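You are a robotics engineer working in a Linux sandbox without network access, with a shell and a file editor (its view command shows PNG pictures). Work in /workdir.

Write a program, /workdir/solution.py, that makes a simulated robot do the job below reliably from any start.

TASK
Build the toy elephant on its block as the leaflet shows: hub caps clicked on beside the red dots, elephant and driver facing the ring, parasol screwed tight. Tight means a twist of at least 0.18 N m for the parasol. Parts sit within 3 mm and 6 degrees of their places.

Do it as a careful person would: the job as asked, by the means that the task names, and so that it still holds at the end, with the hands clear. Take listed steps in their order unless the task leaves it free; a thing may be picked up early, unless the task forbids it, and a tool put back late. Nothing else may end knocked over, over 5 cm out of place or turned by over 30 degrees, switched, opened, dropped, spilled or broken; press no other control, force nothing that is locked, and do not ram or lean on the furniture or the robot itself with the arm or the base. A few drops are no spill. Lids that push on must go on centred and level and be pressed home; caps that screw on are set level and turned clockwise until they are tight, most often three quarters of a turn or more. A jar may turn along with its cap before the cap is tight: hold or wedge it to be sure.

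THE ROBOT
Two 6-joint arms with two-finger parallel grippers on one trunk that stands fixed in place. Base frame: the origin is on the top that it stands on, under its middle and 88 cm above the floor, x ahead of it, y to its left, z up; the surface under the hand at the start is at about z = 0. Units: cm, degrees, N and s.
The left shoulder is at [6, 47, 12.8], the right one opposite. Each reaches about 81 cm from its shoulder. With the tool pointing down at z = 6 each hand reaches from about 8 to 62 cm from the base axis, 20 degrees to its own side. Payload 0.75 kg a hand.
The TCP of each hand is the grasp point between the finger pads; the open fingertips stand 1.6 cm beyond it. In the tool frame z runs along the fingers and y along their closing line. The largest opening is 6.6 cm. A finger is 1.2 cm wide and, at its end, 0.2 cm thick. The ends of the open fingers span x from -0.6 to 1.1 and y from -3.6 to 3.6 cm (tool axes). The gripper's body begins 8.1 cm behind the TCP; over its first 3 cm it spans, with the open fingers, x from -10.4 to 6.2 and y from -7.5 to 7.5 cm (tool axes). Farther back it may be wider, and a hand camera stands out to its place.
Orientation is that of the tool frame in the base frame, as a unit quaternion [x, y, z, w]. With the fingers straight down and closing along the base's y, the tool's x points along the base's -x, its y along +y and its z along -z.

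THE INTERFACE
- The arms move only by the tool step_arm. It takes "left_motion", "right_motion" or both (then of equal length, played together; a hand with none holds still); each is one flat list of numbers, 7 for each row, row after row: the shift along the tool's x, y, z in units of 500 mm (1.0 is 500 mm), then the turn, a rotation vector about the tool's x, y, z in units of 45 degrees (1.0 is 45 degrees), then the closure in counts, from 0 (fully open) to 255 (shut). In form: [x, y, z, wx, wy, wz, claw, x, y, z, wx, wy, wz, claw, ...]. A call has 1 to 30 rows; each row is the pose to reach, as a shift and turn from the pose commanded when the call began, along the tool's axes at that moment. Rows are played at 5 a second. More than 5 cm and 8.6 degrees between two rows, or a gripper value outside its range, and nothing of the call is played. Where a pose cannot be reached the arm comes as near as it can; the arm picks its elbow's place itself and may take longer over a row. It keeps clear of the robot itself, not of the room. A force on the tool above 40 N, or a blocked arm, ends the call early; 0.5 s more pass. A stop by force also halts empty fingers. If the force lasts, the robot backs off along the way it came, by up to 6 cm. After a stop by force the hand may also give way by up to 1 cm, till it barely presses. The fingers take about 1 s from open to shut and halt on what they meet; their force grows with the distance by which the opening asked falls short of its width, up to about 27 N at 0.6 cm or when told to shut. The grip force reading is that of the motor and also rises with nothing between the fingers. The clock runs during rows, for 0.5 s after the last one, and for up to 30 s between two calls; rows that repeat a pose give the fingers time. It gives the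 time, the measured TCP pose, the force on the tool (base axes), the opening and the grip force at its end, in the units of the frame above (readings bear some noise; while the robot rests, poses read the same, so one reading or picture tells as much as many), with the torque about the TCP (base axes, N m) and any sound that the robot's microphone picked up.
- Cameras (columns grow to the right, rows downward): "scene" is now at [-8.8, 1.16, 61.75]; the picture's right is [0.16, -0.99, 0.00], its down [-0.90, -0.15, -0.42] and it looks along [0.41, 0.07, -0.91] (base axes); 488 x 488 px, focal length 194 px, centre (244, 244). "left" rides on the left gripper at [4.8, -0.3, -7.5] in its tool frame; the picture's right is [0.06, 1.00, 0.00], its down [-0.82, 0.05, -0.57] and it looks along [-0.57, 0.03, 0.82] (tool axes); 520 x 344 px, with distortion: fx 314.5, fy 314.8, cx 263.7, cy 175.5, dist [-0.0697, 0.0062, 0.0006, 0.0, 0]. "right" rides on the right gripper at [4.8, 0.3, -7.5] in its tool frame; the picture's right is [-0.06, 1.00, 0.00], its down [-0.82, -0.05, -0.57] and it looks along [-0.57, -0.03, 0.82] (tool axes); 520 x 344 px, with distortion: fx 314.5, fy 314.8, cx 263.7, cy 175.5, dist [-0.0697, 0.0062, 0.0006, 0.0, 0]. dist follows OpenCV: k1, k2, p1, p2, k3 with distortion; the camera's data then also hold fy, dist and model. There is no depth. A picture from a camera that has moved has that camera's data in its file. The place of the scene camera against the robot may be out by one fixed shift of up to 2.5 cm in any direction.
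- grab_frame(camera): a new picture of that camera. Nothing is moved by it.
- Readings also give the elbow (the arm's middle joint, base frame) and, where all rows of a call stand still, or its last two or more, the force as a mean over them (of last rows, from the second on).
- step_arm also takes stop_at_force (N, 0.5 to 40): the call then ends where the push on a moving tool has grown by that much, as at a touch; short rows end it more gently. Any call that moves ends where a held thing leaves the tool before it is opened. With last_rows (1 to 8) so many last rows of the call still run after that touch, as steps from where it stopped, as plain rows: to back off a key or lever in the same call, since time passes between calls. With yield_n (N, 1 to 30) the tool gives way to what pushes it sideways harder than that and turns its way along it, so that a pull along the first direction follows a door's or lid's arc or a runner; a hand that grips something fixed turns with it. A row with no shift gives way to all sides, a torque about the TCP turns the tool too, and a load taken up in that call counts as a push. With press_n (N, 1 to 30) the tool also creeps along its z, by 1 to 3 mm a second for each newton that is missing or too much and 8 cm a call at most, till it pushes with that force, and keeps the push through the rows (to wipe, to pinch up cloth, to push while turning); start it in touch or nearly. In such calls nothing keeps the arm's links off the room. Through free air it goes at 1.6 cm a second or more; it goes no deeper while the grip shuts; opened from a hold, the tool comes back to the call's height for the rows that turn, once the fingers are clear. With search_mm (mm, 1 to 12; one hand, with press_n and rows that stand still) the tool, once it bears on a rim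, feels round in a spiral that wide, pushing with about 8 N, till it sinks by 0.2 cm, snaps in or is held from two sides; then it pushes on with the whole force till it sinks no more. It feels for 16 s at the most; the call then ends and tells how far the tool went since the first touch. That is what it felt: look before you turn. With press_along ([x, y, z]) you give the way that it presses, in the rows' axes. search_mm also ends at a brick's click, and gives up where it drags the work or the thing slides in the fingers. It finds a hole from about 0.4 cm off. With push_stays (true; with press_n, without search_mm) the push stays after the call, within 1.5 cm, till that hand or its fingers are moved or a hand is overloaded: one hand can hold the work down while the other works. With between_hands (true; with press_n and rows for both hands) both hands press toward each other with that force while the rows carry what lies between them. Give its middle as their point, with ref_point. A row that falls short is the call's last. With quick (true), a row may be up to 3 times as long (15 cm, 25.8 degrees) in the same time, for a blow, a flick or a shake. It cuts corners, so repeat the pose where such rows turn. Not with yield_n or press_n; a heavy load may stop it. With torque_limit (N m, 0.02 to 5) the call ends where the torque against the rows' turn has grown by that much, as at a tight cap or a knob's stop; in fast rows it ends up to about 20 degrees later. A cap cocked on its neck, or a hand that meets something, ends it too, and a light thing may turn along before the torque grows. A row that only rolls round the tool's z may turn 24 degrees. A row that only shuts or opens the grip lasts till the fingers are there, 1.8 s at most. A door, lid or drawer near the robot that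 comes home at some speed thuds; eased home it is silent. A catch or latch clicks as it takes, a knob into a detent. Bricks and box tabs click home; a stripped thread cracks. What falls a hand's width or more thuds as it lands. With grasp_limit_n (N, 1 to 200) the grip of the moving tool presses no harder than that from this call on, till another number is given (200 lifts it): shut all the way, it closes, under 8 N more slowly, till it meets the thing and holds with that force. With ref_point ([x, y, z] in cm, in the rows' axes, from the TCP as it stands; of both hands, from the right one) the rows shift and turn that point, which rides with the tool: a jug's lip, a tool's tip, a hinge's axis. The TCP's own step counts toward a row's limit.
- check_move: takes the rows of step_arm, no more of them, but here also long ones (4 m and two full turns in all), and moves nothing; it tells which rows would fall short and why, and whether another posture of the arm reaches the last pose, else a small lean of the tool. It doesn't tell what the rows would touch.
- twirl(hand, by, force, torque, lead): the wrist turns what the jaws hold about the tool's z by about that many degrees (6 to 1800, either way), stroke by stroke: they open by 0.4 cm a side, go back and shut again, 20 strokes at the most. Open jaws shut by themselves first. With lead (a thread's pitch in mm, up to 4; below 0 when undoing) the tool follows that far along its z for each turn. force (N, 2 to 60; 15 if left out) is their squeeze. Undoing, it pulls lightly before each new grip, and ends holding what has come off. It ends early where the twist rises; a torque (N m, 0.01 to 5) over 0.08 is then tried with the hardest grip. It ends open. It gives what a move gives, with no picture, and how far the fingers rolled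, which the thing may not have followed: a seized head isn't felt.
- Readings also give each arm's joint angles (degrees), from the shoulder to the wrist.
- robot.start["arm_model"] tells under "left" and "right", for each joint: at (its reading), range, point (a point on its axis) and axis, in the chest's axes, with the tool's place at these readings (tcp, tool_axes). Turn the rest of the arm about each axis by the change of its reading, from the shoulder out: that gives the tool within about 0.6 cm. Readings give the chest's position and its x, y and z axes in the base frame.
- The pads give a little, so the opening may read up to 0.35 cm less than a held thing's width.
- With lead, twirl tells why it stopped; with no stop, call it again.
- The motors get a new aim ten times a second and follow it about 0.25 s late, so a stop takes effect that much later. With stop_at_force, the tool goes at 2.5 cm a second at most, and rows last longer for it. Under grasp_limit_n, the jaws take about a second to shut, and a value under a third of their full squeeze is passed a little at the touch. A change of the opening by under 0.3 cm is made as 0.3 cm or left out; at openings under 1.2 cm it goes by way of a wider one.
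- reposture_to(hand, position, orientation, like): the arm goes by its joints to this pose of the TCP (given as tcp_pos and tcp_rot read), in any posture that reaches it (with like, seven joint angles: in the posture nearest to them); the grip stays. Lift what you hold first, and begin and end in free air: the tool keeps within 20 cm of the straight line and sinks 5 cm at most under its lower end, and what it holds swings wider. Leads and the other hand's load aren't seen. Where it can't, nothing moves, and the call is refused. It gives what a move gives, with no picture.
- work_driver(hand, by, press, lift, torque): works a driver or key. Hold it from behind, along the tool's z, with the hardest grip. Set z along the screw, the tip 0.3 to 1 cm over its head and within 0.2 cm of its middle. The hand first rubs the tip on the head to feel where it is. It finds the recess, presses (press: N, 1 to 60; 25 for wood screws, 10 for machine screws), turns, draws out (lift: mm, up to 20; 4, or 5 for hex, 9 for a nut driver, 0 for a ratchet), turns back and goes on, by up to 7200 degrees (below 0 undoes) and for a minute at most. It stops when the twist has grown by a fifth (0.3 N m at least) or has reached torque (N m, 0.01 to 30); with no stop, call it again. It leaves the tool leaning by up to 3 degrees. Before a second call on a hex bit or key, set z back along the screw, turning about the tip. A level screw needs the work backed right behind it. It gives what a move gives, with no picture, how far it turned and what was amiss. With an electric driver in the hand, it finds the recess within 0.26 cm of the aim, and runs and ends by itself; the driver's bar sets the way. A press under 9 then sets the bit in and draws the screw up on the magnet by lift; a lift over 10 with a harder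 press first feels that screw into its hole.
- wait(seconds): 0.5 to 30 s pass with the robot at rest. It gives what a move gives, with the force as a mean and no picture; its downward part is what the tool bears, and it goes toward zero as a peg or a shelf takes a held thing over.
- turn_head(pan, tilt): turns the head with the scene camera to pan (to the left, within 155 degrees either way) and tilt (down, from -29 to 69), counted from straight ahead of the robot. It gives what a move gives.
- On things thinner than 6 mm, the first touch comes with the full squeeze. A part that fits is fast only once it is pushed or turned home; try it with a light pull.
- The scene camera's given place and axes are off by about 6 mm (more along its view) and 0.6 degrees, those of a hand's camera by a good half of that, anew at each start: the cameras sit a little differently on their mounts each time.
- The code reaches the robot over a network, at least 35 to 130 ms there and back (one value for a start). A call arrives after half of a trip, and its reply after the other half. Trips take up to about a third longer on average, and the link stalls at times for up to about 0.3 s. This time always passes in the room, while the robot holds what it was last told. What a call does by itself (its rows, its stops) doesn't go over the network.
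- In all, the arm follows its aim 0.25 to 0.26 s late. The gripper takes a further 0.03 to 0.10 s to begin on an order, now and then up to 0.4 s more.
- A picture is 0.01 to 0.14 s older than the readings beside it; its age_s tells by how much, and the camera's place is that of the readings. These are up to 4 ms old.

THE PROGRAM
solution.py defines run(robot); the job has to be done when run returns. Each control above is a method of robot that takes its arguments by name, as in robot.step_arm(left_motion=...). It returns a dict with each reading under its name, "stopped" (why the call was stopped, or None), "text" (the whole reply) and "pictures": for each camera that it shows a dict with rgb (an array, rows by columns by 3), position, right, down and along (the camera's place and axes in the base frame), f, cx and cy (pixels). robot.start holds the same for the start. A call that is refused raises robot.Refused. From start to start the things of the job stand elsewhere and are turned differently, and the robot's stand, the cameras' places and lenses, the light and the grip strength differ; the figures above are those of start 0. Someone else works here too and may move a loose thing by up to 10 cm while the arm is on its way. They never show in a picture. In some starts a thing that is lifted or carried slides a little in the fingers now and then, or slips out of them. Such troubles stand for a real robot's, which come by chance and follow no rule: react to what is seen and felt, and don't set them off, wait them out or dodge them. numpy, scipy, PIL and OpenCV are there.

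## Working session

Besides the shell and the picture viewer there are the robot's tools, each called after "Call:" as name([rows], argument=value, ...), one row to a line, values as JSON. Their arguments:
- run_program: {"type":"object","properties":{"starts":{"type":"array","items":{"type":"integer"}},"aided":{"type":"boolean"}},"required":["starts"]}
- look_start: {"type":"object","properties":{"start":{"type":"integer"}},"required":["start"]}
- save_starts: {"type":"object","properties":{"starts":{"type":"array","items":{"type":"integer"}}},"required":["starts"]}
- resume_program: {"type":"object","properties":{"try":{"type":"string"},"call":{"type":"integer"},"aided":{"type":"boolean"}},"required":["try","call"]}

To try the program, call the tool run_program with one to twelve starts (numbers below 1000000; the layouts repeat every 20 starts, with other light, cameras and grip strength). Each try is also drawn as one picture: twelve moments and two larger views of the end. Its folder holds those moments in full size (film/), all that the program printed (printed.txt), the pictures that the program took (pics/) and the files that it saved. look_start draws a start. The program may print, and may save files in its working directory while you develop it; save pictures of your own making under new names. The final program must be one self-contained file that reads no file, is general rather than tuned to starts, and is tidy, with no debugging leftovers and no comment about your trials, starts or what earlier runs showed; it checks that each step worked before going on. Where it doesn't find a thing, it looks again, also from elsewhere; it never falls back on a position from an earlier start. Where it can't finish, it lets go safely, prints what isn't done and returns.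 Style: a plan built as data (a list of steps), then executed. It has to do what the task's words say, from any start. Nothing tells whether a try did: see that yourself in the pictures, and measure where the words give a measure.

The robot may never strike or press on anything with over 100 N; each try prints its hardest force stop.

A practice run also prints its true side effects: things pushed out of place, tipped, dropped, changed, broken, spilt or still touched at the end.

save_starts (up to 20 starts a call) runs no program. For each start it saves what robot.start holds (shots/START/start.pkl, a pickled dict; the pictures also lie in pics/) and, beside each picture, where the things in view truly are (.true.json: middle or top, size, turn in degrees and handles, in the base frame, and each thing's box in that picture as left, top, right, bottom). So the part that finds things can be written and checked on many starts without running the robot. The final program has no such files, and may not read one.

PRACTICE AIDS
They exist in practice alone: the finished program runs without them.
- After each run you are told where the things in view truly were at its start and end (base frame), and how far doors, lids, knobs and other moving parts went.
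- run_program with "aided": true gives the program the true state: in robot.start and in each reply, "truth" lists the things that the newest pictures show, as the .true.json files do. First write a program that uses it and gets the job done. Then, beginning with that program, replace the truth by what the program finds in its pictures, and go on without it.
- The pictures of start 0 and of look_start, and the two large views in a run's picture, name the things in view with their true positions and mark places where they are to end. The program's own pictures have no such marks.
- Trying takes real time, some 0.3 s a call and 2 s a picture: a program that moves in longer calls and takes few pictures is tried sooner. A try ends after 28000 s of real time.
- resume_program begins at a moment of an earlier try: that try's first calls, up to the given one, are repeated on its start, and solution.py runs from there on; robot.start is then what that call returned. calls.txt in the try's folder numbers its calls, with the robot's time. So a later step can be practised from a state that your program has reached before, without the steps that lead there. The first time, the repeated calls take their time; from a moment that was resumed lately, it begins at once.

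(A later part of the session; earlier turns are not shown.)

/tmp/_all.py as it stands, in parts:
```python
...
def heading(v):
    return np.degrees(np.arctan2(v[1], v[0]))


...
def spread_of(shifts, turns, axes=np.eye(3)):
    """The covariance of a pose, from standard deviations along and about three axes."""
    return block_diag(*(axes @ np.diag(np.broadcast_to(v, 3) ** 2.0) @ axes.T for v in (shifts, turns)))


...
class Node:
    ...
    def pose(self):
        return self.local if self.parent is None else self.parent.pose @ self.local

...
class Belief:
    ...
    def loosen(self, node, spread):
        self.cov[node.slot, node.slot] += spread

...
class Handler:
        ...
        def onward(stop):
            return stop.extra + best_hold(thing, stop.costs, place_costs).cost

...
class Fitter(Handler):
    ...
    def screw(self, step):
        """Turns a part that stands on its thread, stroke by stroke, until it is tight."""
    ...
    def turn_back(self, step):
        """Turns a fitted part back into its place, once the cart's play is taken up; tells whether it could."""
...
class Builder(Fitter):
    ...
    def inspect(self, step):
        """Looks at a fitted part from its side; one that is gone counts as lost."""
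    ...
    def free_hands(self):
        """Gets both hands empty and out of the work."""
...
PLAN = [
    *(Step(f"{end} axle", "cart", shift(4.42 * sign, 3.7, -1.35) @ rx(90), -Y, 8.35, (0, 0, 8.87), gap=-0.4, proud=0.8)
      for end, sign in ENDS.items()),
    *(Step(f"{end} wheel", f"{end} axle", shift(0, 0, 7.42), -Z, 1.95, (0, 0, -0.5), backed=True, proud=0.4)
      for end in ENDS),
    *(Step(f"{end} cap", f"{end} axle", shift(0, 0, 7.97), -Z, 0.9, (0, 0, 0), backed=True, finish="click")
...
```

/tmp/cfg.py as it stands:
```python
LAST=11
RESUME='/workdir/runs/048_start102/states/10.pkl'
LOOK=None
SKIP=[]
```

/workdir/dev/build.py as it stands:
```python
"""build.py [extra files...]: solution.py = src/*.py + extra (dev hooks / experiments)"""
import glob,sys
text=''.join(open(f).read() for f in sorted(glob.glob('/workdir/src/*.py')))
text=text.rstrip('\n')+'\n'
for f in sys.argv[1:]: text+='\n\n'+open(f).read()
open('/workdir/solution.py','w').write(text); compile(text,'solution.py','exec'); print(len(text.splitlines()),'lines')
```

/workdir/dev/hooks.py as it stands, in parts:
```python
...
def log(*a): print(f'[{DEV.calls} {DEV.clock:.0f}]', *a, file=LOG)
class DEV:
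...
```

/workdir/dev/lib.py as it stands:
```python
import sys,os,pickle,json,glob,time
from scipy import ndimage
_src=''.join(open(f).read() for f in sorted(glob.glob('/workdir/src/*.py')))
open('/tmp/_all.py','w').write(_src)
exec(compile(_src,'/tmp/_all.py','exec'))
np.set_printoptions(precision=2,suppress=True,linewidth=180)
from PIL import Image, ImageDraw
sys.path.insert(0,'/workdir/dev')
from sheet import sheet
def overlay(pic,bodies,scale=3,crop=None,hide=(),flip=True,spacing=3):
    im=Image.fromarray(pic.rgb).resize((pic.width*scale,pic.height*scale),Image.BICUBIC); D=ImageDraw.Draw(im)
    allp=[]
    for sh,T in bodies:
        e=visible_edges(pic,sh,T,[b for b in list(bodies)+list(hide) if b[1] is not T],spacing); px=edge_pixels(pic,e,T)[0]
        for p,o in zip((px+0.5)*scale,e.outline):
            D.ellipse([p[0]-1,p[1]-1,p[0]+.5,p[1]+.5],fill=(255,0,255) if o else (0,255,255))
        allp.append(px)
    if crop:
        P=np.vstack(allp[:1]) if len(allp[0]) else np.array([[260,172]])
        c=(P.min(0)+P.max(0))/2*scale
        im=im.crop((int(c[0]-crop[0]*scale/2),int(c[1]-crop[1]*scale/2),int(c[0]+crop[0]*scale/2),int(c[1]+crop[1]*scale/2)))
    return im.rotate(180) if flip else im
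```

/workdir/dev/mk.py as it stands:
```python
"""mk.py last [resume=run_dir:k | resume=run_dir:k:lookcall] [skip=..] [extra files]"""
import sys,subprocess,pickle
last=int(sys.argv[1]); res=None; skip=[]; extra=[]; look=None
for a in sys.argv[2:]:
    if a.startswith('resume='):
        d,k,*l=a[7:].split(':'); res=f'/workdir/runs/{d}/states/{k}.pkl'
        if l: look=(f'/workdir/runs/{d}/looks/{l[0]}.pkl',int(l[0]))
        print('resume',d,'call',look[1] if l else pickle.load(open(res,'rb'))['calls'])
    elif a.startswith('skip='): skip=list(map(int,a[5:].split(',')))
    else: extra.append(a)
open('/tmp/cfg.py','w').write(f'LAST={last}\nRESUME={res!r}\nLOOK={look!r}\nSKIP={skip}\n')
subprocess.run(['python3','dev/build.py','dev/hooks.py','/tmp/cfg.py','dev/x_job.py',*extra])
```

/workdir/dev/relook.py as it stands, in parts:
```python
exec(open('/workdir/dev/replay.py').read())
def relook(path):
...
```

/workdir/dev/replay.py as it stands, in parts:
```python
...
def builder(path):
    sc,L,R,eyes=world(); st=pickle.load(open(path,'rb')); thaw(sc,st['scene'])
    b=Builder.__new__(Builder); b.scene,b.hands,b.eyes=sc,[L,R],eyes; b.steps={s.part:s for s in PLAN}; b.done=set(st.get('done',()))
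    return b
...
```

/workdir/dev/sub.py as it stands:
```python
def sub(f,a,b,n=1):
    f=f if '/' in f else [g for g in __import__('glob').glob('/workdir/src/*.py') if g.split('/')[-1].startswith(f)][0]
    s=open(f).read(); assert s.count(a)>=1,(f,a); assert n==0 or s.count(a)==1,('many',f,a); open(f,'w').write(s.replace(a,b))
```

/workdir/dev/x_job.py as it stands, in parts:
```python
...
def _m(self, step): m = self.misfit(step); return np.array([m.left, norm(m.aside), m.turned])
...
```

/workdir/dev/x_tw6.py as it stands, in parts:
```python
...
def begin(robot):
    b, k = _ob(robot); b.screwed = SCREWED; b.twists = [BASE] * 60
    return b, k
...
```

```bash
cd /workdir; grep -n -E 'STATE|TROUBLE|PICK|HUNT|CONFIRM|search|STEP|PUT|DONE|INSPECT|REPLY' runs/051_start102/log.txt | cut -c1-170; cat /tmp/f1 /tmp/f2
```

```text
1:[431 792] STATE 0
6:[433 798] search scene driver True [ 34.68 -19.     1.18] up [-1.    0.    0.01] share 0.65
10:[436 809] search right driver True [ 34.72 -19.06   1.  ] up [-0.13  0.99 -0.02] share 0.63
12:[437 809] CONFIRM driver True
13:[437 809] STEP driver
20:[444 831] PICK driver right cost 7.3 lean 90 z [-0.35  0.18 -0.92]
38:[461 895] PUT driver [21.   -1.    1.38] [0.97 0.   0.25]
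51:[474 922] PICK driver right cost 7.4 lean 40 z [-0.01  0.87 -0.48]
64:[486 973] PUT driver [18.18 -9.31  0.  ] [0. 0. 1.]
75:[499 1008] PICK driver right cost 2.7 lean 0 z [-0.01  0.01 -1.  ]
123:[537 1079] DONE driver [0.14 0.05 0.41]
124:[537 1079] STATE 1
130:[540 1091] STEP parasol
131:[540 1091] PICK parasol right cost 0.4 lean -20 z [ 0.06  0.34 -0.94]
140:[549 1112] REPLY step_arm stopped in row 10 (right hand): the held thing left the tool; the commanded pose is now the measured one {'stopped in row 10 (right hand)': 
142:[551 1114] TROUBLE the parasol has left the fingers
143:[551 1114] STATE 2
152:[557 1128] search right parasol True [ 37.   -28.88   2.38] up [ 1.   -0.01 -0.  ] share 0.66
154:[558 1128] CONFIRM parasol True
155:[558 1128] STEP parasol
156:[558 1128] PICK parasol right cost 1.6 lean -50 z [ 0.51 -0.42 -0.75]
187:[584 1174] PICK parasol right cost 4.0 lean -30 z [-0.09  0.49 -0.87]
359:[752 1535] INSPECT parasol True [0.   0.04 0.37]
360:[752 1535] DONE parasol [0.   0.04 0.37]
361:[752 1535] STATE 3
366:[754 1540] INSPECT front axle True [0.04 0.07 0.38]
367:[754 1540] INSPECT rear axle True [0.01 0.08 0.57]
371:[756 1547] INSPECT front wheel True [0.1  0.09 0.73]
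375:[759 1556] INSPECT rear wheel True [0.11 0.1  0.86]
379:[762 1565] INSPECT front cap True [0.06 0.02 0.26]
383:[765 1574] INSPECT rear cap True [0.06 0.08 0.82]
387:[767 1577] INSPECT elephant True [-0.01  0.04  1.26]
388:[767 1577] INSPECT saddle True [0.04 0.06 1.43]
389:[767 1577] INSPECT seat True [0.08 0.03 0.47]
393:[769 1580] INSPECT driver True [-0.04  0.07  3.63]
397:[771 1584] INSPECT parasol True [0.08 0.03 0.11]
398:[771 1584] STATE 4
driver 2 [-0.1  1.   0. ] 3/4
  L4 seed 2000 at [41. -9.] 2s study:True FAIL no hand reaches the driver or its place
  L0 seed 2001 at [33. -8.] 41s study:True drive:l11/0
  L16 seed 2002 at [ 36. -15.] 48s study:True drive:r9/24 study:True drive:r1/-10
  L15 seed 2003 at [ 46. -10.] 45s study:True drive:r8/0 study:True drive:r1/-10
driver 3 [-0.1 -1.   0. ] 3/4
  L15 seed 3000 at [ 43. -12.] 55s study:True drive:r11/-54 study:True drive:r1/-0
  L6 seed 3001 at [ 27. -13.] 107s study:True drive:r11/56
  L9 seed 3002 at [ 29. -13.] 97s study:True drive:r11/-180 study:True drive:r11/56
  L19 seed 3003 at [35.  0.] 94s study:True drive:l13/-180 FAIL the left hand finds no free way
driver 5 [-0.7 -0.7  0. ] 3/4
  L9 seed 5000 at [ 31. -16.] 137s study:True drive:r11/-90 study:True drive:l9/-24 study:True drive:r2/20
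  L2 seed 5001 at [ 37. -10.] 49s study:True drive:r9/-63
  L14 seed 5002 at [ 40. -10.] 2s study:True FAIL no hand reaches the driver or its place
  L5 seed 5003 at [ 36. -21.] 32s study:True drive:r8/-63
driver 6 [0.97 0.   0.25] 3/4
  L15 seed 6000 at [ 50. -14.] 34s study:True drive:r6/27 study:True drive:r2/-10
  L19 seed 6001 at [25. -8.] 2s study:True FAIL no hand reaches the driver or its place
  L11 seed 6002 at [32. -9.] 28s study:True drive:l8/46
  L6 seed 6003 at [ 25. -12.] 35s study:True drive:r8/69
seat 0 [0. 0. 1.] 4/4
  L16 seed 0 at [37. 27.] 6s seat:l0/-20
  L9 seed 1 at [19. 28.] 5s seat:l1/-20
  L16 seed 2 at [35. 15.] 7s seat:l0/-20
  L15 seed 3 at [35. 31.] 5s seat:l0/-20
seat 1 [-0. -0. -1.] 4/4
  L4 seed 1000 at [13. 12.] 70s seat:r6/-140 seat:l1/-40
  L17 seed 1001 at [34. 29.] 61s seat:l6/-140 seat:r2/-70
  L11 seed 1002 at [44. 19.] 54s seat:l6/-140 seat:l1/-40
  L5 seed 1003 at [30. 31.] 51s seat:l7/120 seat:r2/-50
seat 2 [1.   0.   0.17] 4/4
  L4 seed 2000 at [22.  6.] 6s seat:l2/-50
  L0 seed 2001 at [14.  8.] 46s seat:l7/-120 seat:r2/-50
  L16 seed 2002 at [38. 30.] 5s seat:l2/-70
  L15 seed 2003 at [39. 13.] 5s seat:l1/-40
cap 0 [1. 0. 0.] 4/4
  L16 seed 0 at [36. -8.] 13s rcap:r4/110 rcap:r1/60 <l tight -0.13 3.00 glide/settle> <l tight 0.01 3.00 glide/brace>
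  L9 seed 1 at [ 30. -15.] 2s rcap:r2/70 <l tight -0.08 3.00 glide/settle> <l tight -0.01 2.69 glide/brace>
  L16 seed 2 at [ 20. -26.] 2s fcap:r2/60 <l tight 0.09 3.00 glide/brace>
  L15 seed 3 at [ 35. -10.] 2s fcap:r4/80 <l tight 0.04 3.00 glide/brace>
cap 1 [0. 0. 1.] 4/4
  L4 seed 1000 at [ 38. -11.] 2s rcap:r2/40 <l tight 0.02 3.00 glide/brace>
  L17 seed 1001 at [  8. -18.] 19s rcap:r7/20 <l tight 0.09 3.00 glide/brace>
  L11 seed 1002 at [ 23. -16.] 2s fcap:r3/30 <l tight 0.09 3.00 glide/brace>
  L5 seed 1003 at [ 34. -10.] 2s fcap:r2/40 <l tight 0.04 3.00 glide/brace>
saddle 0 [0. 0. 1.] 4/4
  L16 seed 0 at [35. 35.] 1s saddl:l2/-30
  L9 seed 1 at [32. 21.] 2s saddl:l7/-0
  L16 seed 2 at [38. 19.] 1s saddl:l2/-20
  L15 seed 3 at [21. 30.] 1s saddl:l3/-30
saddle 1 [-0. -0. -1.] 2/4
  L4 seed 1000 at [35.  7.] 1s FAIL no hand reaches the saddle or its place
  L17 seed 1001 at [-2. 18.] 31s saddl:l12/120 saddl:r4/80 saddl:r6/60
  L11 seed 1002 at [21. 29.] 18s saddl:l5/-130 saddl:l2/-50 saddl:l1/-10
  L5 seed 1003 at [30.  1.] 1s FAIL no hand reaches the saddle or its place
saddle 2 [1. 0. 0.] 3/4
  L4 seed 2000 at [29.  0.] 1s FAIL no hand reaches the saddle or its place
  L0 seed 2001 at [26. 38.] 1s saddl:l4/-50
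  L16 seed 2002 at [35. 38.] 9s saddl:l7/-60 saddl:l2/-30
  L15 seed 2003 at [35. 13.] 2s saddl:l5/-50
saddle 3 [0. 1. 0.] 4/4
  L15 seed 3000 at [19. 27.] 8s saddl:l8/0
  L6 seed 3001 at [27. 17.] 4s saddl:r8/0
  L9 seed 3002 at [31. 16.] 15s saddl:l10/0
  L19 seed 3003 at [32.  9.] 16s saddl:l10/0
elephant 0 [0. 0. 1.] 4/4
  L16 seed 0 at [40. 13.] 0s eleph:l1/-20
  L9 seed 1 at [27.  6.] 1s eleph:r0/-0
  L16 seed 2 at [45.  7.] 3s eleph:l0/-0 eleph:r1/-10
  L15 seed 3 at [48. 14.] 1s eleph:l1/-20
elephant 1 [0.1 1.  0. ] 4/4
  L4 seed 1000 at [50. 16.] 1s eleph:l6/63
  L17 seed 1001 at [27. 20.] 6s eleph:l6/-0
  L11 seed 1002 at [33. 12.] 6s eleph:l7/90
  L5 seed 1003 at [41. 21.] 1s eleph:l6/63
elephant 2 [ 0.1 -1.   0. ] 3/4
  L4 seed 2000 at [51. 17.] 7s eleph:l7/-90 eleph:r6/-0
  L0 seed 2001 at [26. 16.] 5s FAIL no hand finds a way to move the elephant
  L16 seed 2002 at [40. 12.] 8s eleph:l6/-63 eleph:r6/-63
  L15 seed 2003 at [42.  9.] 9s eleph:l6/90 eleph:r6/90
axle 0 [ 0.97  0.   -0.25] 4/4
  L16 seed 0 at [38. 11.] 3s eleph:l1/-20 raxle:l2/-110
  L9 seed 1 at [27.  1.] 3s eleph:l0/-0 raxle:l1/-120
  L16 seed 2 at [22.  8.] 2s faxle:l1/-100
  L15 seed 3 at [17. 17.] 3s rest:l0/-0 faxle:l1/-110
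axle 1 [0. 0. 1.] 3/4
  L4 seed 1000 at [43. 23.] 21s eleph:l1/-30 raxle:l5/40 <l tight 0.02 0.02 glide/put_down> <l tight 0.02 0.02 glide/let_go> raxle:l2/-110
  L17 seed 1001 at [28.  3.] 34s raxle:l5/30 raxle:l6/40 <l tight 0.02 0.02 glide/put_down> <l tight 0.02 0.02 glide/let_go> raxle:l2/-110
  L11 seed 1002 at [ 7. 12.] 13s faxle:l6/-60 faxle:l2/-110
  L5 seed 1003 at [30.  1.] 20s saddl:r2/-10 <r tight 0.09 3.00 glide/settle> <r tight 0.04 0.97 glide/settle> faxle:l8/-60 FAIL the left hand finds no free way
wheel 0 [0. 0. 1.] 4/4
  L16 seed 0 at [26. -6.] 5s rwhee:r4/40 <l tight -0.13 3.00 glide/settle> <l tight -0.00 3.00 glide/brace>
  L9 seed 1 at [ 30. -12.] 8s rwhee:r7/30 <l tight 0.00 3.00 glide/settle> <l tight 0.02 3.00 glide/brace>
  L16 seed 2 at [27. -8.] 4s fwhee:r5/40
  L15 seed 3 at [ 43. -20.] 3s fwhee:r5/40
wheel 1 [1. 0. 0.] 4/4
  L4 seed 1000 at [ 41. -15.] 3s rwhee:r1/60 <l tight 0.01 3.00 glide/brace>
  L17 seed 1001 at [  9. -12.] 4s rwhee:r3/60
  L11 seed 1002 at [13. -9.] 4s fwhee:r5/70
  L5 seed 1003 at [ 29. -11.] 4s fwhee:r1/60 <l tight 0.02 2.43 glide/settle> <l tight 0.01 2.43 glide/brace>
parasol 0 [1. 0. 0.] 4/4
  L16 seed 0 at [ 40. -31.] 4s paras:r1/-40
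  L9 seed 1 at [ 30. -20.] 4s paras:r3/-80
  L16 seed 2 at [ 36. -39.] 3s paras:r2/-50
  L15 seed 3 at [ 43. -40.] 3s paras:r2/-60
parasol 1 [ 0.64  0.   -0.77] 4/4
  L4 seed 1000 at [ 55. -33.] 53s paras:r7/-120
  L17 seed 1001 at [ 37. -42.] 3s paras:r4/-100
  L11 seed 1002 at [ 26. -33.] 4s paras:r4/-100
  L5 seed 1003 at [ 39. -37.] 3s paras:r4/-100
parasol 2 [0.94 0.   0.35] 4/4
  L4 seed 2000 at [ 47. -20.] 3s paras:r2/-50
  L0 seed 2001 at [ 34. -30.] 4s paras:r1/-20
  L16 seed 2002 at [ 40. -31.] 3s paras:r1/-20
  L15 seed 2003 at [ 47. -37.] 3s paras:r1/-20
```

View /workdir/runs/051_start102/film.png

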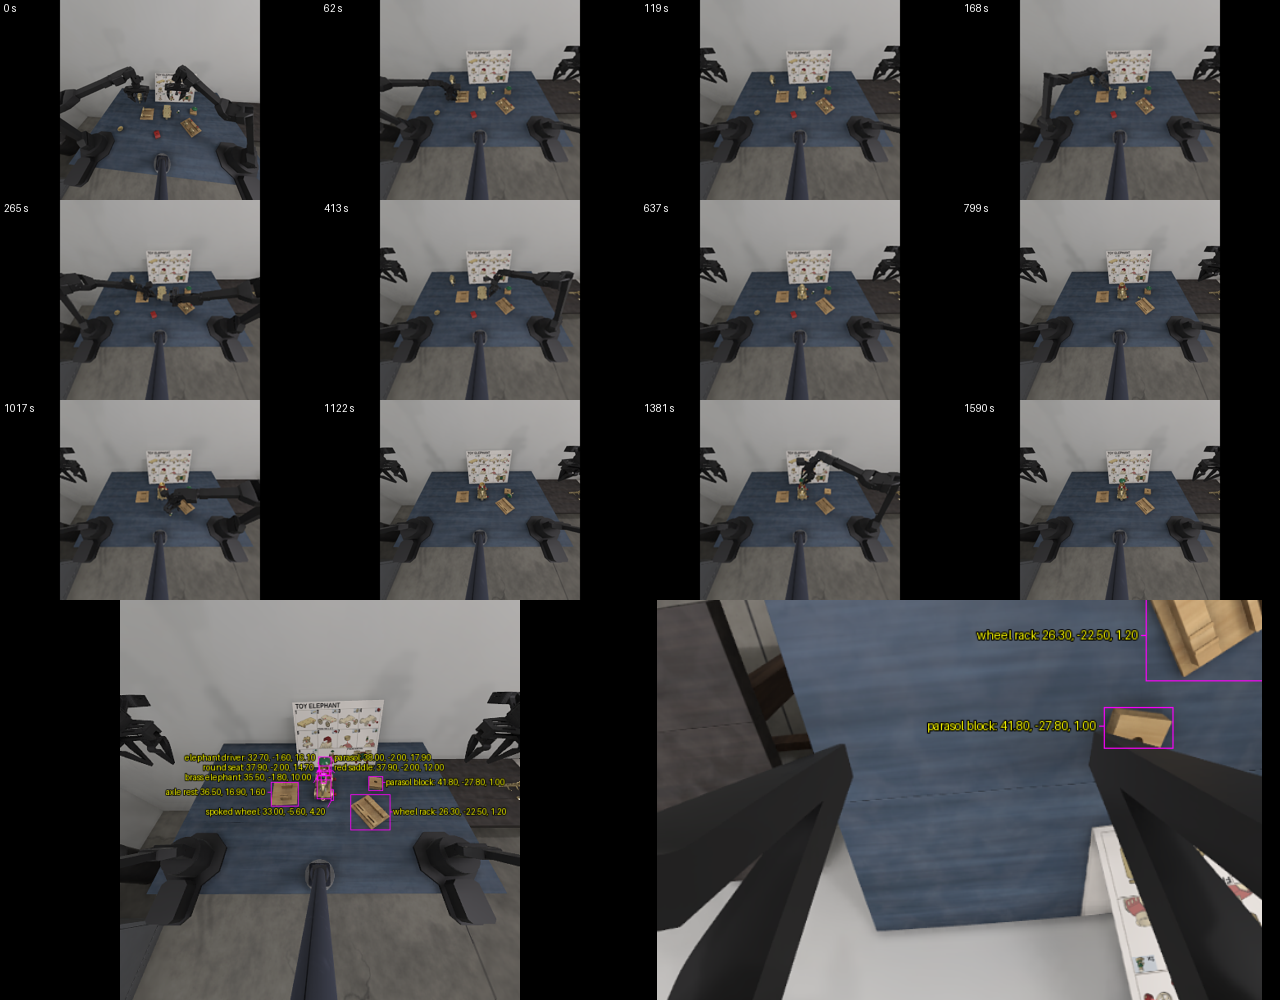

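```bash
cd /workdir; grep -n -E 'STATE|TROUBLE|PICK|INSPECT|DONE' runs/048_start105/log.txt | tail -22 | cut -c1-170; cat dev/x_tw6.py; cat > dev/x_tb.py <<'E'
def run(robot):
    try:
        b, first = begin(robot)
        b.screwed = 1600
        step = PLAN[-1]; clamped = b.steps['saddle']; DEV.step = clamped
        b.free_hands()
        b.scene.loosen(b.scene['saddle'], spread_of(0.05, (0.5, 0.5, 4)))
        b.inspect(step); log('SADDLE', _m(b, clamped))
        log('TURNED', b.turn_back(clamped), _m(b, clamped))
        b.screw(step)
        b.scene.loosen(b.scene['saddle'], spread_of(0.05, (0.5, 0.5, 4)))
        b.inspect(step); log('SADDLE', _m(b, clamped))
        b.free_hands()
    except Exception:
        log(traceback.format_exc()); print(traceback.format_exc()[-300:])
E
python3 dev/mk.py 11 resume=048_start105:11 dev/x_tb.py
```

```text
599:[423 808] PICK seat left cost 0.4 lean -20 z [ 0.06  0.34 -0.94]
652:[465 881] DONE seat [0.17 0.04 0.39]
653:[465 881] STATE 9
664:[470 896] PICK driver right cost 1.4 lean -10 z [ 0.16 -0.05 -0.99]
697:[497 942] DONE driver [0.07 0.01 1.07]
698:[497 942] STATE 10
709:[501 952] PICK parasol right cost 2.6 lean -70 z [ 0.31  0.26 -0.92]
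765:[547 1036] PICK parasol right cost 4.0 lean -20 z [-0.05  0.33 -0.94]
1022:[801 1588] DONE parasol [-0.03  0.08  0.82]
1023:[801 1588] STATE 11
1028:[803 1594] INSPECT front axle True [0.04 0.07 0.45]
1029:[803 1594] INSPECT rear axle True [0.07 0.1  0.58]
1033:[805 1600] INSPECT front wheel True [0.15 0.08 0.82]
1037:[807 1605] INSPECT rear wheel True [0.13 0.11 1.54]
1041:[809 1610] INSPECT front cap True [0.06 0.04 1.3 ]
1045:[812 1619] INSPECT rear cap True [0.08 0.04 0.51]
1049:[814 1623] INSPECT elephant True [-0.04  0.06  1.22]
1050:[814 1623] INSPECT saddle True [0.02 0.1  2.92]
1051:[814 1623] INSPECT seat True [0.01 0.17 0.64]
1055:[816 1626] INSPECT driver True [-0.01  0.02  0.33]
1059:[818 1629] INSPECT parasol True [0.04 0.11 0.34]
1060:[818 1629] STATE 12
_ob = begin
def begin(robot):
    b, k = _ob(robot); b.screwed = SCREWED; b.twists = [BASE] * 60
    return b, k
def _truth(hand):
    G = {}
    for cam in ('scene', hand.side):
        T = hand.robot.r.grab_frame(camera=cam)['truth']; T = T['things'] if isinstance(T, dict) and 'things' in T else T
        if isinstance(T, dict): T = [t for v in T.values() for t in (v['things'] if isinstance(v, dict) else v)]
        G.update({t['name'].split()[-1]: t for t in T})
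    e = G['elephant']['yaw']
    return 'el %d ' % e + ' '.join('%s %d' % (n[:2], (G[n]['yaw'] - e + 180) % 360 - 180) for n in ('saddle', 'seat', 'parasol') if n in G)
def _af(self, r, b, path, pace=1.0, free=True, **k):
    if pace in (1.1, 0.15): print(DEV.job.screwed, 'T%.2f' % (self.torque @ self.tool.pose[:3, 2] / self.tool.pose[2, 2]), 'Mz%.2f' % self.torque[2], _truth(self))
wrap_method(Hand, 'follow', _af)
wrap_method(Fitter, 'turn_back', lambda self, r, b, step: print('turned back', self.misfit(step).turned, _truth(self.hands[1])), lambda self, step: print('turn back', self.misfit(step).turned, _truth(self.hands[1])))
wrap_method(Builder, 'tighten', lambda self, r, b, step: print('tightened', self.misfit(self.steps['saddle']).turned, _truth(self.hands[1])))
Builder.look_over = lambda self: True
2526 lines
resume 048_start105 call 801
```

```bash
cd /workdir; cat > /tmp/s.py <<'E'
SCREWED=1600; BASE=0.03
E
python3 dev/mk.py 11 resume=048_start105:11 /tmp/s.py dev/x_tw6.py dev/x_tb.py
```

```text
2549 lines
resume 048_start105 call 801
```

Call:
resume_program(try="048_start105", call=801, aided=true)

```text
start 105: the program ran to its end; ended at 1680 s after 56 calls; force stops 0; side effects: none; picture: runs/052_start105/film.png
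truly, at the start (base frame, cm): wheeled axle middle [15.0, 4.1, 3.0], turned 102.0 degrees; spoked wheel middle [15.8, -14.6, 3.0], turned 25.0 degrees; wheeled axle middle [21.6, 5.5, 3.0], turned 102.0 degrees; spoked wheel middle [22.0, -11.6, 3.0], turned 25.0 degrees; brass elephant middle [46.1, 24.2, 5.0], turned -176.0 degrees; red saddle middle [30.7, 7.5, 1.7], turned 123.0 degrees; round seat middle [35.1, 35.0, 1.0], turned 150.0 degrees; elephant driver middle [36.2, -20.3, 2.0], turned -110.0 degrees; red hub cap middle [18.5, -20.2, 3.0], turned 26.0 degrees; parasol middle [44.3, -37.5, 2.4], turned -167.0 degrees; toy cart middle [36.8, -2.0, 4.7], turned -90.0 degrees; wheel rack middle [20.3, -15.8, 1.2], turned -65.0 degrees; axle rest middle [18.3, 5.0, 1.6], turned -78.0 degrees; parasol block middle [46.6, -27.0, 1.0], turned -90.0 degrees; toy elephant leaflet middle [64.1, -1.0, 13.3], turned -89.0 degrees
truly, at the end (base frame, cm): wheeled axle middle [33.2, -2.1, 4.3], turned -4.0 degrees; spoked wheel middle [41.8, -5.9, 4.2], turned 178.0 degrees; spoked wheel middle [33.0, -5.5, 4.2], turned -9.0 degrees; brass elephant middle [35.5, -1.8, 10.0], turned -95.0 degrees; red saddle middle [37.9, -2.0, 12.0], turned -98.0 degrees; round seat middle [38.0, -2.0, 14.7], turned 3.0 degrees; elephant driver middle [32.7, -1.5, 16.1], turned -95.0 degrees; parasol middle [38.0, -2.0, 17.9], turned 105.0 degrees; parasol block middle [46.6, -27.0, 1.0], turned -90.0 degrees; wheel rack middle [20.4, -15.9, 1.2], turned -64.0 degrees
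turn back 6.776233770866321 el -95 sa -6 se 95 pa -158
1600 T0.02 Mz-0.33 el -91 sa -6 se 95 pa -158
1600 T-0.12 Mz-0.46 el -88 sa -5 se 96 pa -157
1600 T-0.23 Mz-0.42 el -86 sa -4 se 98 pa -157
1600 T-0.29 Mz-0.58 el -86 sa -2 se 99 pa -156
turned back 2.299239332896727 el -86 sa -2 se 99 pa -156
1600 T0.79 Mz0.86 el -95 sa -3 se 97 pa -160
```

```bash
cd /workdir; cat dev/chk.py; cat > /tmp/t3.py <<'E'
exec(open('/workdir/dev/replay.py').read())
import re
for d in sorted(glob.glob('/workdir/runs/048_*'))+sorted(glob.glob('/workdir/runs/037_*')):
    fs=sorted((f for f in glob.glob(d+'/states/*.pkl') if f.split('/')[-1][0].isdigit()),key=lambda f:int(f.split('/')[-1][:-4]))
    out=[]
    for f in (fs[1],fs[len(fs)//2],fs[-3],fs[-1]):
        try: b=builder(f)
        except Exception as e: out.append(repr(e)[:30]); continue
        c=b.scene['cart']; out.append('%5.1f (%.2f %.2f) abs %5.1f'%(heading(c.local[:,0]),*c.local[:2,3],heading(c.pose[:,0])))
    print(d[-12:],' | '.join(out))
E
python3 /tmp/t3.py; ls runs/048_start100
```

```text
"""chk.py runs..: sounds, troubles, twist and the last measures of dev runs"""
import sys,re,glob
for pat in sys.argv[1:]:
  for run in sorted(glob.glob(f'/workdir/runs/{pat}*')):
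    L=open(run+'/log.txt').read()
    tw=[float(x) for x in re.findall(r'TWIST (\S+)',L)]
    ins={}
    for m in re.finditer(r'INSPECT ([a-z ]+) (\w+) \[(.*)\]',L): ins[m[1]]=[float(x) for x in m[3].split()]
    worst=[max(((v[k],n) for n,v in ins.items()),default=None) for k in range(3)]
    ev=[m[1]+':'+(m[3] or m[4] or m[5])[:46] for m in re.finditer(r"\[(\d+) \d+\] (REPLY \w+ None \{'heard': '(.*)'\}|TROUBLE (.*)|REPLY \w+ (stopped.*?:.{25}))",L)]
    print(run[14:],'twist',tw[-3:],len(tw),'worst',worst,ev)
048_start100   0.1 (0.03 -0.02) abs   0.3 |  -2.4 (-0.04 -0.01) abs  -2.3 |  -2.9 (-0.02 0.04) abs  -2.8 |  -4.1 (-0.01 0.02) abs  -3.9
048_start101   1.1 (0.06 -0.09) abs   1.0 |  -2.8 (0.05 0.06) abs  -2.6 |  -2.8 (0.07 0.06) abs  -2.6 |  -4.1 (0.02 0.05) abs  -3.9
048_start102   1.6 (0.02 -0.08) abs   1.8 |  -0.1 (0.19 -0.04) abs   0.1 |  -0.1 (0.16 -0.07) abs   0.1 |  -0.1 (0.16 -0.07) abs   0.1
048_start103   0.3 (0.01 -0.01) abs   0.1 |  -0.3 (-0.01 -0.07) abs  -0.8 |   0.3 (0.00 -0.05) abs  -0.2 |  -2.9 (0.05 -0.07) abs  -3.4
048_start104   1.7 (0.01 -0.09) abs   1.1 |  -0.2 (0.15 -0.07) abs  -0.9 |  -0.1 (0.18 -0.07) abs  -0.8 |  -1.9 (0.10 -0.13) abs  -2.7
048_start105   1.3 (0.10 -0.09) abs   1.0 |  -1.4 (0.10 -0.09) abs  -1.7 |  -1.8 (0.12 -0.05) abs  -2.1 |  -3.7 (0.02 -0.03) abs  -4.1
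048_start106   0.4 (0.03 -0.04) abs   0.4 |  -2.1 (-0.01 -0.00) abs  -2.0 |  -2.5 (-0.04 0.10) abs  -2.4 |  -3.9 (0.01 0.05) abs  -3.8
048_start107   0.2 (0.02 -0.01) abs   0.2 |   1.2 (0.01 0.01) abs   1.1 |  -0.9 (0.01 -0.05) abs  -1.1 |  -3.6 (0.01 -0.05) abs  -3.8
/037_start20   1.7 (0.07 -0.12) abs   1.9 |   0.3 (0.06 -0.10) abs   0.3 |  -0.1 (0.08 -0.07) abs  -0.0 |  -0.5 (0.04 -0.08) abs  -0.4
/037_start24   0.3 (-0.00 0.00) abs  -0.3 |  -0.9 (0.06 -0.03) abs  -1.6 |  -1.1 (0.08 -0.01) abs  -1.8 |  -3.9 (-0.01 0.02) abs  -4.6
/037_start27   0.7 (0.02 -0.04) abs   0.6 |   0.4 (0.10 -0.06) abs   0.4 |   0.4 (0.06 -0.09) abs   0.4 |  -2.2 (0.10 -0.08) abs  -2.3
/037_start28   0.0 (0.05 -0.06) abs   0.2 |  -0.8 (0.02 -0.07) abs  -0.5 |  -0.9 (0.05 -0.00) abs  -0.7 |  -2.7 (0.05 -0.02) abs  -2.4
/037_start32  -0.0 (0.03 0.00) abs   0.5 |  -2.8 (-0.04 -0.00) abs  -2.3 |  -2.8 (-0.04 0.03) abs  -2.2 |  -3.8 (-0.03 0.03) abs  -3.2
/037_start33   0.9 (0.03 -0.07) abs   1.2 |   0.3 (0.03 -0.08) abs   0.9 |   0.4 (0.02 -0.09) abs   1.0 |  -3.1 (-0.07 -0.00) abs  -2.5
/037_start38   0.1 (-0.01 0.00) abs   0.4 |   0.5 (0.05 -0.07) abs   0.4 |   0.2 (0.04 -0.04) abs   0.2 |  -1.1 (0.04 -0.08) abs  -1.2
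/037_start39   2.0 (0.05 -0.10) abs   1.3 |   1.5 (0.09 -0.12) abs   1.1 |   1.6 (0.04 -0.05) abs   1.3 |  -1.7 (0.03 -0.08) abs  -2.1
calls.txt
film
film.png
log.txt
looks
pics
printed.txt
solution.py
states
trace.pkl
```

```bash
cd /workdir; for d in runs/0{27,29,30,31,32,33,34,37,48,51}_*; do awk -v d=$d '/PICK/{p=$0} /left the tool|has left the fingers/{print substr(d,6), substr(p,1,42), "|", substr($0,1,70)}' $d/log.txt; done; ls -d runs/0{27,29,30,31,32,33,34,37,48}_* | wc -l
```

```text
031_start46 [424 775] PICK parasol right cost 1.6 lean | [435 796] REPLY step_arm stopped in row 9 (right hand): the held thing
031_start50 [211 431] PICK front cap right cost 2.5 le | [266 524] REPLY step_arm stopped in row 4 (right hand): the held thing
031_start57 [213 432] PICK rear wheel right cost 2.8 l | [222 450] REPLY step_arm stopped in row 7 (right hand): the held thing
031_start57 [213 432] PICK rear wheel right cost 2.8 l | [224 452] TROUBLE the rear wheel has left the fingers
031_start57 [231 469] PICK rear wheel right cost 4.0 l | [243 497] REPLY step_arm stopped in row 10 (right hand): the held thin
031_start57 [231 469] PICK rear wheel right cost 4.0 l | [245 499] TROUBLE the rear wheel has left the fingers
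034_start29 [390 716] PICK seat left cost 1.4 lean -30 | [400 738] REPLY step_arm stopped in row 7 (left hand): the held thing 
034_start29 [390 716] PICK seat left cost 1.4 lean -30 | [402 739] TROUBLE the seat has left the fingers
037_start38 [14 38] PICK front axle left cost 5.1 lean | [28 62] REPLY step_arm stopped in row 6 (left hand): the held thing le
048_start102 [415 760] PICK driver right cost 3.7 lean  | [427 789] REPLY step_arm stopped in row 9 (right hand): the held thing
051_start102 [540 1091] PICK parasol right cost 0.4 lea | [549 1112] REPLY step_arm stopped in row 10 (right hand): the held thi
051_start102 [540 1091] PICK parasol right cost 0.4 lea | [551 1114] TROUBLE the parasol has left the fingers
43awk: fatal: cannot open file `runs/032_start0/log.txt' for reading: No such file or directory
awk: fatal: cannot open file `runs/033_start0/log.txt' for reading: No such file or directory
```

```bash
cd /workdir; cat src/d_vision.py
```

```text
# ---------------------------------------------------------------- pictures

# Warmth, greenness and brightness against the table's: the mean, then the spread.
TINTS = {BRASS: ((0.62, 0.10, 0.45), (0.14, 0.04, 0.55)), WOOD: ((0.79, 0.08, 0.25), (0.09, 0.03, 0.5)),
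         RED: ((1.2, -0.4, -0.1), (0.3, 0.14, 0.45)), GREEN: ((0.0, 0.45, -0.2), (0.22, 0.15, 0.45)),
         WHITE: ((0.35, 0.02, 0.8), (0.08, 0.03, 0.35)), BLACK: ((0.29, 0.01, -0.8), (0.08, 0.03, 0.3)),
         TABLE: ((0.02, 0.0, -0.05), (0.09, 0.03, 0.35))}
PASSES_FOR = {BRASS: {WOOD: 0.8, WHITE: 0.5}, WOOD: {BRASS: 0.7}, WHITE: {BRASS: 0.2}}


class Picture:
    """One camera picture with its lens and the camera's pose as the robot reads it."""

    def __init__(self, data):
        self.rgb = np.asarray(data["rgb"])
        self.height, self.width = self.rgb.shape[:2]
        self.focal = np.array([data["f"], data.get("fy", data["f"])])
        self.centre = np.array([data["cx"], data["cy"]])
        self.dist = np.asarray(data.get("dist", np.zeros(5)), float)
        self.read_pose = frame(data["position"], data["along"], data["right"])
        self.smooth = cv2.GaussianBlur(self.rgb.astype(np.float32), (0, 0), 0.7)
        red, green, blue = cv2.split(cv2.log(self.smooth + 8))
        self.tint = np.stack([red - blue, green - (red + blue) / 2, (red + green + blue) / 3])
        self.table_tint = np.zeros(2)

    def project(self, points):
        """Pixels of points in the camera's frame."""
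        xy = points[..., :2] / np.maximum(points[..., 2:], 0.1)
        x, y = xy[..., 0], xy[..., 1]
        r2 = np.minimum(x * x + y * y, 3.0)
        k1, k2, p1, p2, k3 = self.dist
        gain = 1 + r2 * (k1 + r2 * (k2 + r2 * k3))
        bent = np.stack([x * gain + 2 * p1 * x * y + p2 * (r2 + 2 * x * x),
                         y * gain + p1 * (r2 + 2 * y * y) + 2 * p2 * x * y], -1)
        return bent * self.focal + self.centre

    def rays(self, pixels):
        """Directions, in the camera's frame, that these pixels look along."""
        pixels = np.asarray(pixels, float)
        ray = np.concatenate([(pixels - self.centre) / self.focal, np.ones(pixels.shape[:-1] + (1,))], -1)
        for _ in range(6):
            ray[..., :2] += (pixels - self.project(ray)) / self.focal
        return ray

    def inside(self, pixels, border=3):
        return ((pixels > border) & (pixels < np.array([self.width, self.height]) - 1 - border)).all(-1)

    def measure_table(self):
        """The hue of the table, which is the bluest large area before the robot."""
        pixels = np.mgrid[0:self.width:4, 0:self.height:4].reshape(2, -1).T
        ground = on_level(self.read_pose, self.rays(pixels), 0)
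        pixels = pixels[(abs(ground[:, :2] - (30, 0)) < (25, 58)).all(1)]
        hues = self.tint[:2, pixels[:, 1], pixels[:, 0]].T
        return np.median(hues[hues[:, 0] < np.percentile(hues[:, 0], 15) + 0.12], axis=0)

    def table_area(self, camera):
        """The pixels whose rays end on the table."""
        pixels = np.mgrid[0:self.height, 0:self.width][::-1].transpose(1, 2, 0)[::4, ::4]
        area = (abs(on_level(camera, self.rays(pixels), 0)[..., :2] - (25, 0)) < (34, 66)).all(-1)
        if camera[2, 3] > 55:
            blue = cv2.erode(np.uint8(area & (self.likeness[TABLE, ::4, ::4] > 0.6)), np.ones((3, 3), np.uint8))
            _, labels, stats, _ = cv2.connectedComponentsWithStats(blue)
            large = blue * (stats[labels, cv2.CC_STAT_AREA] > 0.2 * stats[1:, cv2.CC_STAT_AREA].max())
            area = cv2.dilate(cv2.fillConvexPoly(large, cv2.convexHull(cv2.findNonZero(large)), 1), None)
        return cv2.resize(np.uint8(area), (self.width, self.height), interpolation=cv2.INTER_NEAREST) > 0

    @cached_property
    def likeness(self):
        """For each colour, how much each pixel looks like it, from 0 to 1."""
        tint = self.tint - np.float32([*self.table_tint, 0])[:, None, None]
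        table = (abs(tint[0]) < 0.1) & (abs(tint[1]) < 0.05)
        tint[2] -= np.median(tint[2][table] if table.sum() > 2000 else tint[2])
        odds = np.zeros((8, self.height, self.width), np.float32)
        for colour, (mean, spread) in TINTS.items():
            off = 1 + sum(((tint[k] - mean[k]) / spread[k]) ** 2 for k in range(3)) / 6
            odds[colour] = 1 / (off * off) ** 2
        odds /= odds.sum(0)
        likeness = odds.copy()
        for colour, others in PASSES_FOR.items():
            likeness[colour] += sum(odds[other] * share for other, share in others.items())
        return likeness


def on_level(camera, rays, height):
    """Where a camera's rays meet a level plane."""
    ways = rays @ camera[:3, :3].T
    return camera[:3, 3] + ways * (height - camera[2, 3]) / np.minimum(ways[..., 2:], -1e-3)


def sample(image, pixels):
    pixels = np.asarray(pixels, np.float32)
    return cv2.remap(image, pixels[..., 0], pixels[..., 1], cv2.INTER_LINEAR, borderMode=cv2.BORDER_REPLICATE)


def covered(points, bodies, slack=0.06):
    """Which points (camera frame) lie behind a face of these (shape, pose) pairs."""
    hidden = np.zeros(len(points), bool)
    flat = points[:, :2] / points[:, 2:]
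    for shape, pose in bodies:
        middle = apply(pose, shape.middle)
        beside = norm(np.cross(points, middle), axis=1) / norm(points, axis=1)
        near = np.flatnonzero((beside < shape.radius) & (points[:, 2] > middle[2] - shape.radius) & ~hidden)
        if not len(near):
            continue
        corners = apply(pose, shape.vertices)[shape.faces[shape.facing(inv(pose)[:3, 3])]]
        corners = corners[corners[..., 2].min(1) > 0.3]
        seen = corners[..., :2] / corners[..., 2:]
        low, high = seen.min(1), seen.max(1)
        u, v = flat[near, :1], flat[near, 1:]
        i, j = np.nonzero((u >= low[:, 0]) & (u <= high[:, 0]) & (v >= low[:, 1]) & (v <= high[:, 1]))
        i = near[i]
        arms = seen[j] - flat[i, None]
        after, last = np.roll(arms, -1, 1), np.roll(arms, -2, 1)
        share = after[..., 0] * last[..., 1] - after[..., 1] * last[..., 0]
        share /= share.sum(1, keepdims=True) - 1e-18
        depth = 1 / np.maximum((share / corners[j, :, 2]).sum(1), 1e-9)
        hidden[i[(share > -1e-6).all(1) & (depth < points[i, 2] - slack)]] = True
    return hidden


def shadow(picture, bodies, margin, behind=np.inf):
    """The pixels that these (shape, pose) pairs take up, nearer than some distance."""
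    mask = np.zeros((picture.height, picture.width), np.uint8)
    for shape, pose in bodies:
        points = apply(pose, shape.vertices)
        if norm(apply(pose, shape.middle)) < behind:
            faces = shape.faces[shape.facing(inv(pose)[:3, 3]) & (points[shape.faces, 2].min(1) > 0.3)]
            for corners in np.round(np.clip(picture.project(points), -3000, 3000)).astype(np.int32)[faces]:
                cv2.fillConvexPoly(mask, corners, 1)
    return cv2.dilate(mask, np.ones((2 * margin + 1,) * 2, np.uint8)) > 0


class Matcher:
    """Slides a shape's coloured silhouette over a picture, in cells of a few pixels."""

    BORDER = 110

    def __init__(self, picture, shape, distance, taken):
        self.picture, self.shape = picture, shape
        self.cell = max(1, round(shape.radius / distance * picture.focal[0] / 24))
        self.colours = [c for c in np.unique(shape.face_colour) if c != HOLE]
        likeness = picture.likeness
        maps = [likeness[c] - likeness[TABLE] * 0.7 - 0.3 * (1 - likeness[BLACK]) * (1 - likeness[c])
                for c in self.colours] + [-likeness[self.colours].max(0)]
        scale = 1 / self.cell
        self.maps = [np.pad(cv2.resize(m * ~taken, None, fx=scale, fy=scale, interpolation=cv2.INTER_AREA), self.BORDER)
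                     for m in maps]

    def slide(self, pose, reach):
        """The best match within so many pixels of a pose: its score, its score for each cell, and its pose."""
        points, colours = (part[:7000] for part in self.shape.skin)
        points = apply(pose, points)
        cells = np.round((self.picture.project(points) + 0.5) / self.cell - 0.5).astype(int)
        steps = min(int(reach / self.cell) + 1, 40)
        low, high = cells.min(0) - 3, cells.max(0) + 4
        (x0, y0), (x1, y1) = low + self.BORDER - steps, high + self.BORDER + steps
        if points[:, 2].min() < 1 or min(x0, y0) < 0 or y1 > self.maps[0].shape[0] or x1 > self.maps[0].shape[1]:
            return -np.inf, -np.inf, pose
        far_first = np.argsort(-points[:, 2])
        labels = np.full((high - low)[::-1], TABLE)
        labels[tuple((cells - low)[far_first].T[::-1])] = colours[far_first]
        body = np.uint8(labels != TABLE)
        around = cv2.dilate(body, np.ones((5, 5), np.uint8)) - cv2.morphologyEx(body, cv2.MORPH_CLOSE, np.ones((2, 2)))
        stamps = [labels == c for c in self.colours] + [around * (labels == TABLE)]
        scores = sum(cv2.matchTemplate(m[y0:y1, x0:x1], np.float32(stamp), cv2.TM_CCORR)
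                     for m, stamp in zip(self.maps, stamps))
        _, score, _, best = cv2.minMaxLoc(scores)
        middle = (low + high) / 2 * self.cell
        before, after = self.picture.rays([middle, middle + (np.array(best) - steps) * self.cell])
        return score, score / body.sum(), turn_onto(before, after) @ pose

    def slide_level(self, camera, pose, reach):
        """The best match for a pose in the base frame that keeps its height: its score in cm2, and its pose."""
        score, _, slid = self.slide(inv(camera) @ pose, reach)
        middle, seen = apply(pose, self.shape.middle), apply(slid, self.shape.middle)
        return score * (self.cell * seen[2] / self.picture.focal[0]) ** 2, \
            shift(on_level(camera, seen, middle[2]) - middle) @ pose


Edges = namedtuple("Edges", "ends along points ways weights colours outline")


def edge_pixels(picture, edges, pose):
    """Where the edge points lie in the picture, and the edges' outward normals there."""
    pixels = picture.project(apply(pose, edges.points))
    way = picture.project(apply(pose, edges.points + edges.ways * 1e-3)) - pixels
    return pixels, np.c_[-way[:, 1], way[:, 0]] / np.maximum(norm(way, axis=1, keepdims=True), 1e-12)


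def visible_edges(picture, shape, pose, others, spacing=3.0):
    """Points along the outline and the creases of a shape that the picture should show."""
    front = shape.facing(inv(pose)[:3, 3])[shape.edge_faces]
    outline = front[:, 0] != front[:, 1]
    chosen = np.flatnonzero((outline | (shape.sharp & front.all(1))) & (shape.edge_weight > 0))
    ends = np.where(front[chosen, :1], shape.edges[chosen], shape.edges[chosen, ::-1])
    corners = apply(pose, shape.vertices)
    lengths = norm(picture.project(corners[ends[:, 1]]) - picture.project(corners[ends[:, 0]]), axis=1)
    run = np.r_[0, np.cumsum(np.minimum(lengths, 600) * (corners[ends, 2].min(1) > 0.5))]
    marks = np.arange(spacing / 2, run[-1], max(spacing, run[-1] / 1500))
    k = np.searchsorted(run, marks) - 1
    along = ((marks - run[k]) / (run[k + 1] - run[k]))[:, None]
    ends, chosen = ends[k], chosen[k]
    start, end = shape.vertices[ends.T]
    edges = Edges(ends, along, start + (end - start) * along, end - start,
                  shape.edge_weight[chosen] * np.where(outline[chosen], 1.0, 0.5),
                  shape.face_colour[shape.edge_faces[chosen, 0]], outline[chosen])
    pixels, normals = edge_pixels(picture, edges, pose)
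    points = apply(pose, edges.points)
    outward = np.c_[normals * points[:, 2:] / picture.focal, np.zeros(len(points))]
    keep = picture.inside(pixels)
    keep[keep] = ~covered((points + outward * 0.3 * edges.outline[:, None])[keep], [(shape, pose), *others])
    beside = np.vstack([(points + outward * step)[keep] for step in (-2.5, 2.5)])
    keep[keep] = ~covered(beside, others, slack=0.5).reshape(2, -1).any(0)
    return Edges(*(field[keep] for field in edges))


def find_edges(picture, edges, pixels, normals, reach):
    """The picture's edges across each point: their offsets, how well they suit, and which side is brighter."""
    steps = np.arange(-reach - 2.5, reach + 2.6, 0.5)
    line = pixels[:, None] + normals[:, None] * steps[:, None]
    aside = (normals[:, ::-1] * (1, -1))[:, None]
    colours = sum(sample(picture.smooth, line + aside * k) for k in (-1, 0, 1)) / 3
    own = np.zeros(line.shape[:2])
    for colour in np.unique(edges.colours):
        own[edges.colours == colour] = sample(picture.likeness[colour], line[edges.colours == colour])
    slope = colours[:, 4:-2] - colours[:, 2:-4]
    power = norm(slope, axis=2)
    before, middle, after = power[:, :-2], power[:, 1:-1], power[:, 2:]
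    brighter = np.clip(slope[:, 1:-1].sum(2) / np.maximum(middle * 1.73, 1e-3), -1, 1)
    inner, outer = own[:, :-8], own[:, 8:]
    suits = np.where(edges.outline[:, None], (0.1 + 0.9 * inner) * (1 - 0.7 * outer),
                     0.1 + 0.5 * np.minimum(inner, outer))
    suits = np.where(edges.colours[:, None] == HOLE, np.clip(brighter, 0.03, 0.8), suits)
    strength = suits * middle ** 2 / (middle ** 2 + 10.0 ** 2) * (middle > before) * (middle >= after)
    best = np.argsort(-strength, axis=1)[:, :3 + reach // 4]
    before, middle, after, strength, brighter = (np.take_along_axis(v, best, 1)
                                                 for v in (before, middle, after, strength, brighter))
    offsets = steps[best + 4] + 0.25 * (after - before) / np.maximum(2 * middle - before - after, 1e-3) * (strength > 0)
    return offsets, strength, brighter
```

```bash
cd /workdir; awk 'length>120{print FILENAME": "FNR": "$0}' src/*
```

```text
src/f_scene.py: 16:     "driver": Kind(driver_solids, 1, [Z, -X, *((x, y * side, 0) for x, y in ((-0.1, 1), (-0.7, 0.7)) for side in (1, -1)),
src/j_handling.py: 164:                 place_costs = {hand: np.hstack([stop.costs[hand] + onward(stop) for stop in stops]) for hand in self.hands}
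```

```bash
cd /workdir; python3 - <<'E'
exec(open('/workdir/dev/sub.py').read())
sub('f_', """[Z, -X, *((x, y * side, 0) for x, y in ((-0.1, 1), (-0.7, 0.7)) for side in (1, -1)),
                                      (0.97, 0, 0.25)]),""", """[Z, -X, (-0.1, 1, 0), (-0.1, -1, 0), (-0.7, 0.7, 0), (-0.7, -0.7, 0),
                                      (0.97, 0, 0.25)]),""")
sub('j_', """                place_costs = {hand: np.hstack([stop.costs[hand] + onward(stop) for stop in stops]) for hand in self.hands}
""", """                place_costs = {hand: np.hstack([stop.costs[hand] + onward(stop) for stop in stops])
                               for hand in self.hands}
""")
E
cp -r src /tmp/src_ctx12_a; python3 dev/mk.py 11
```

```text
2510 lines
```

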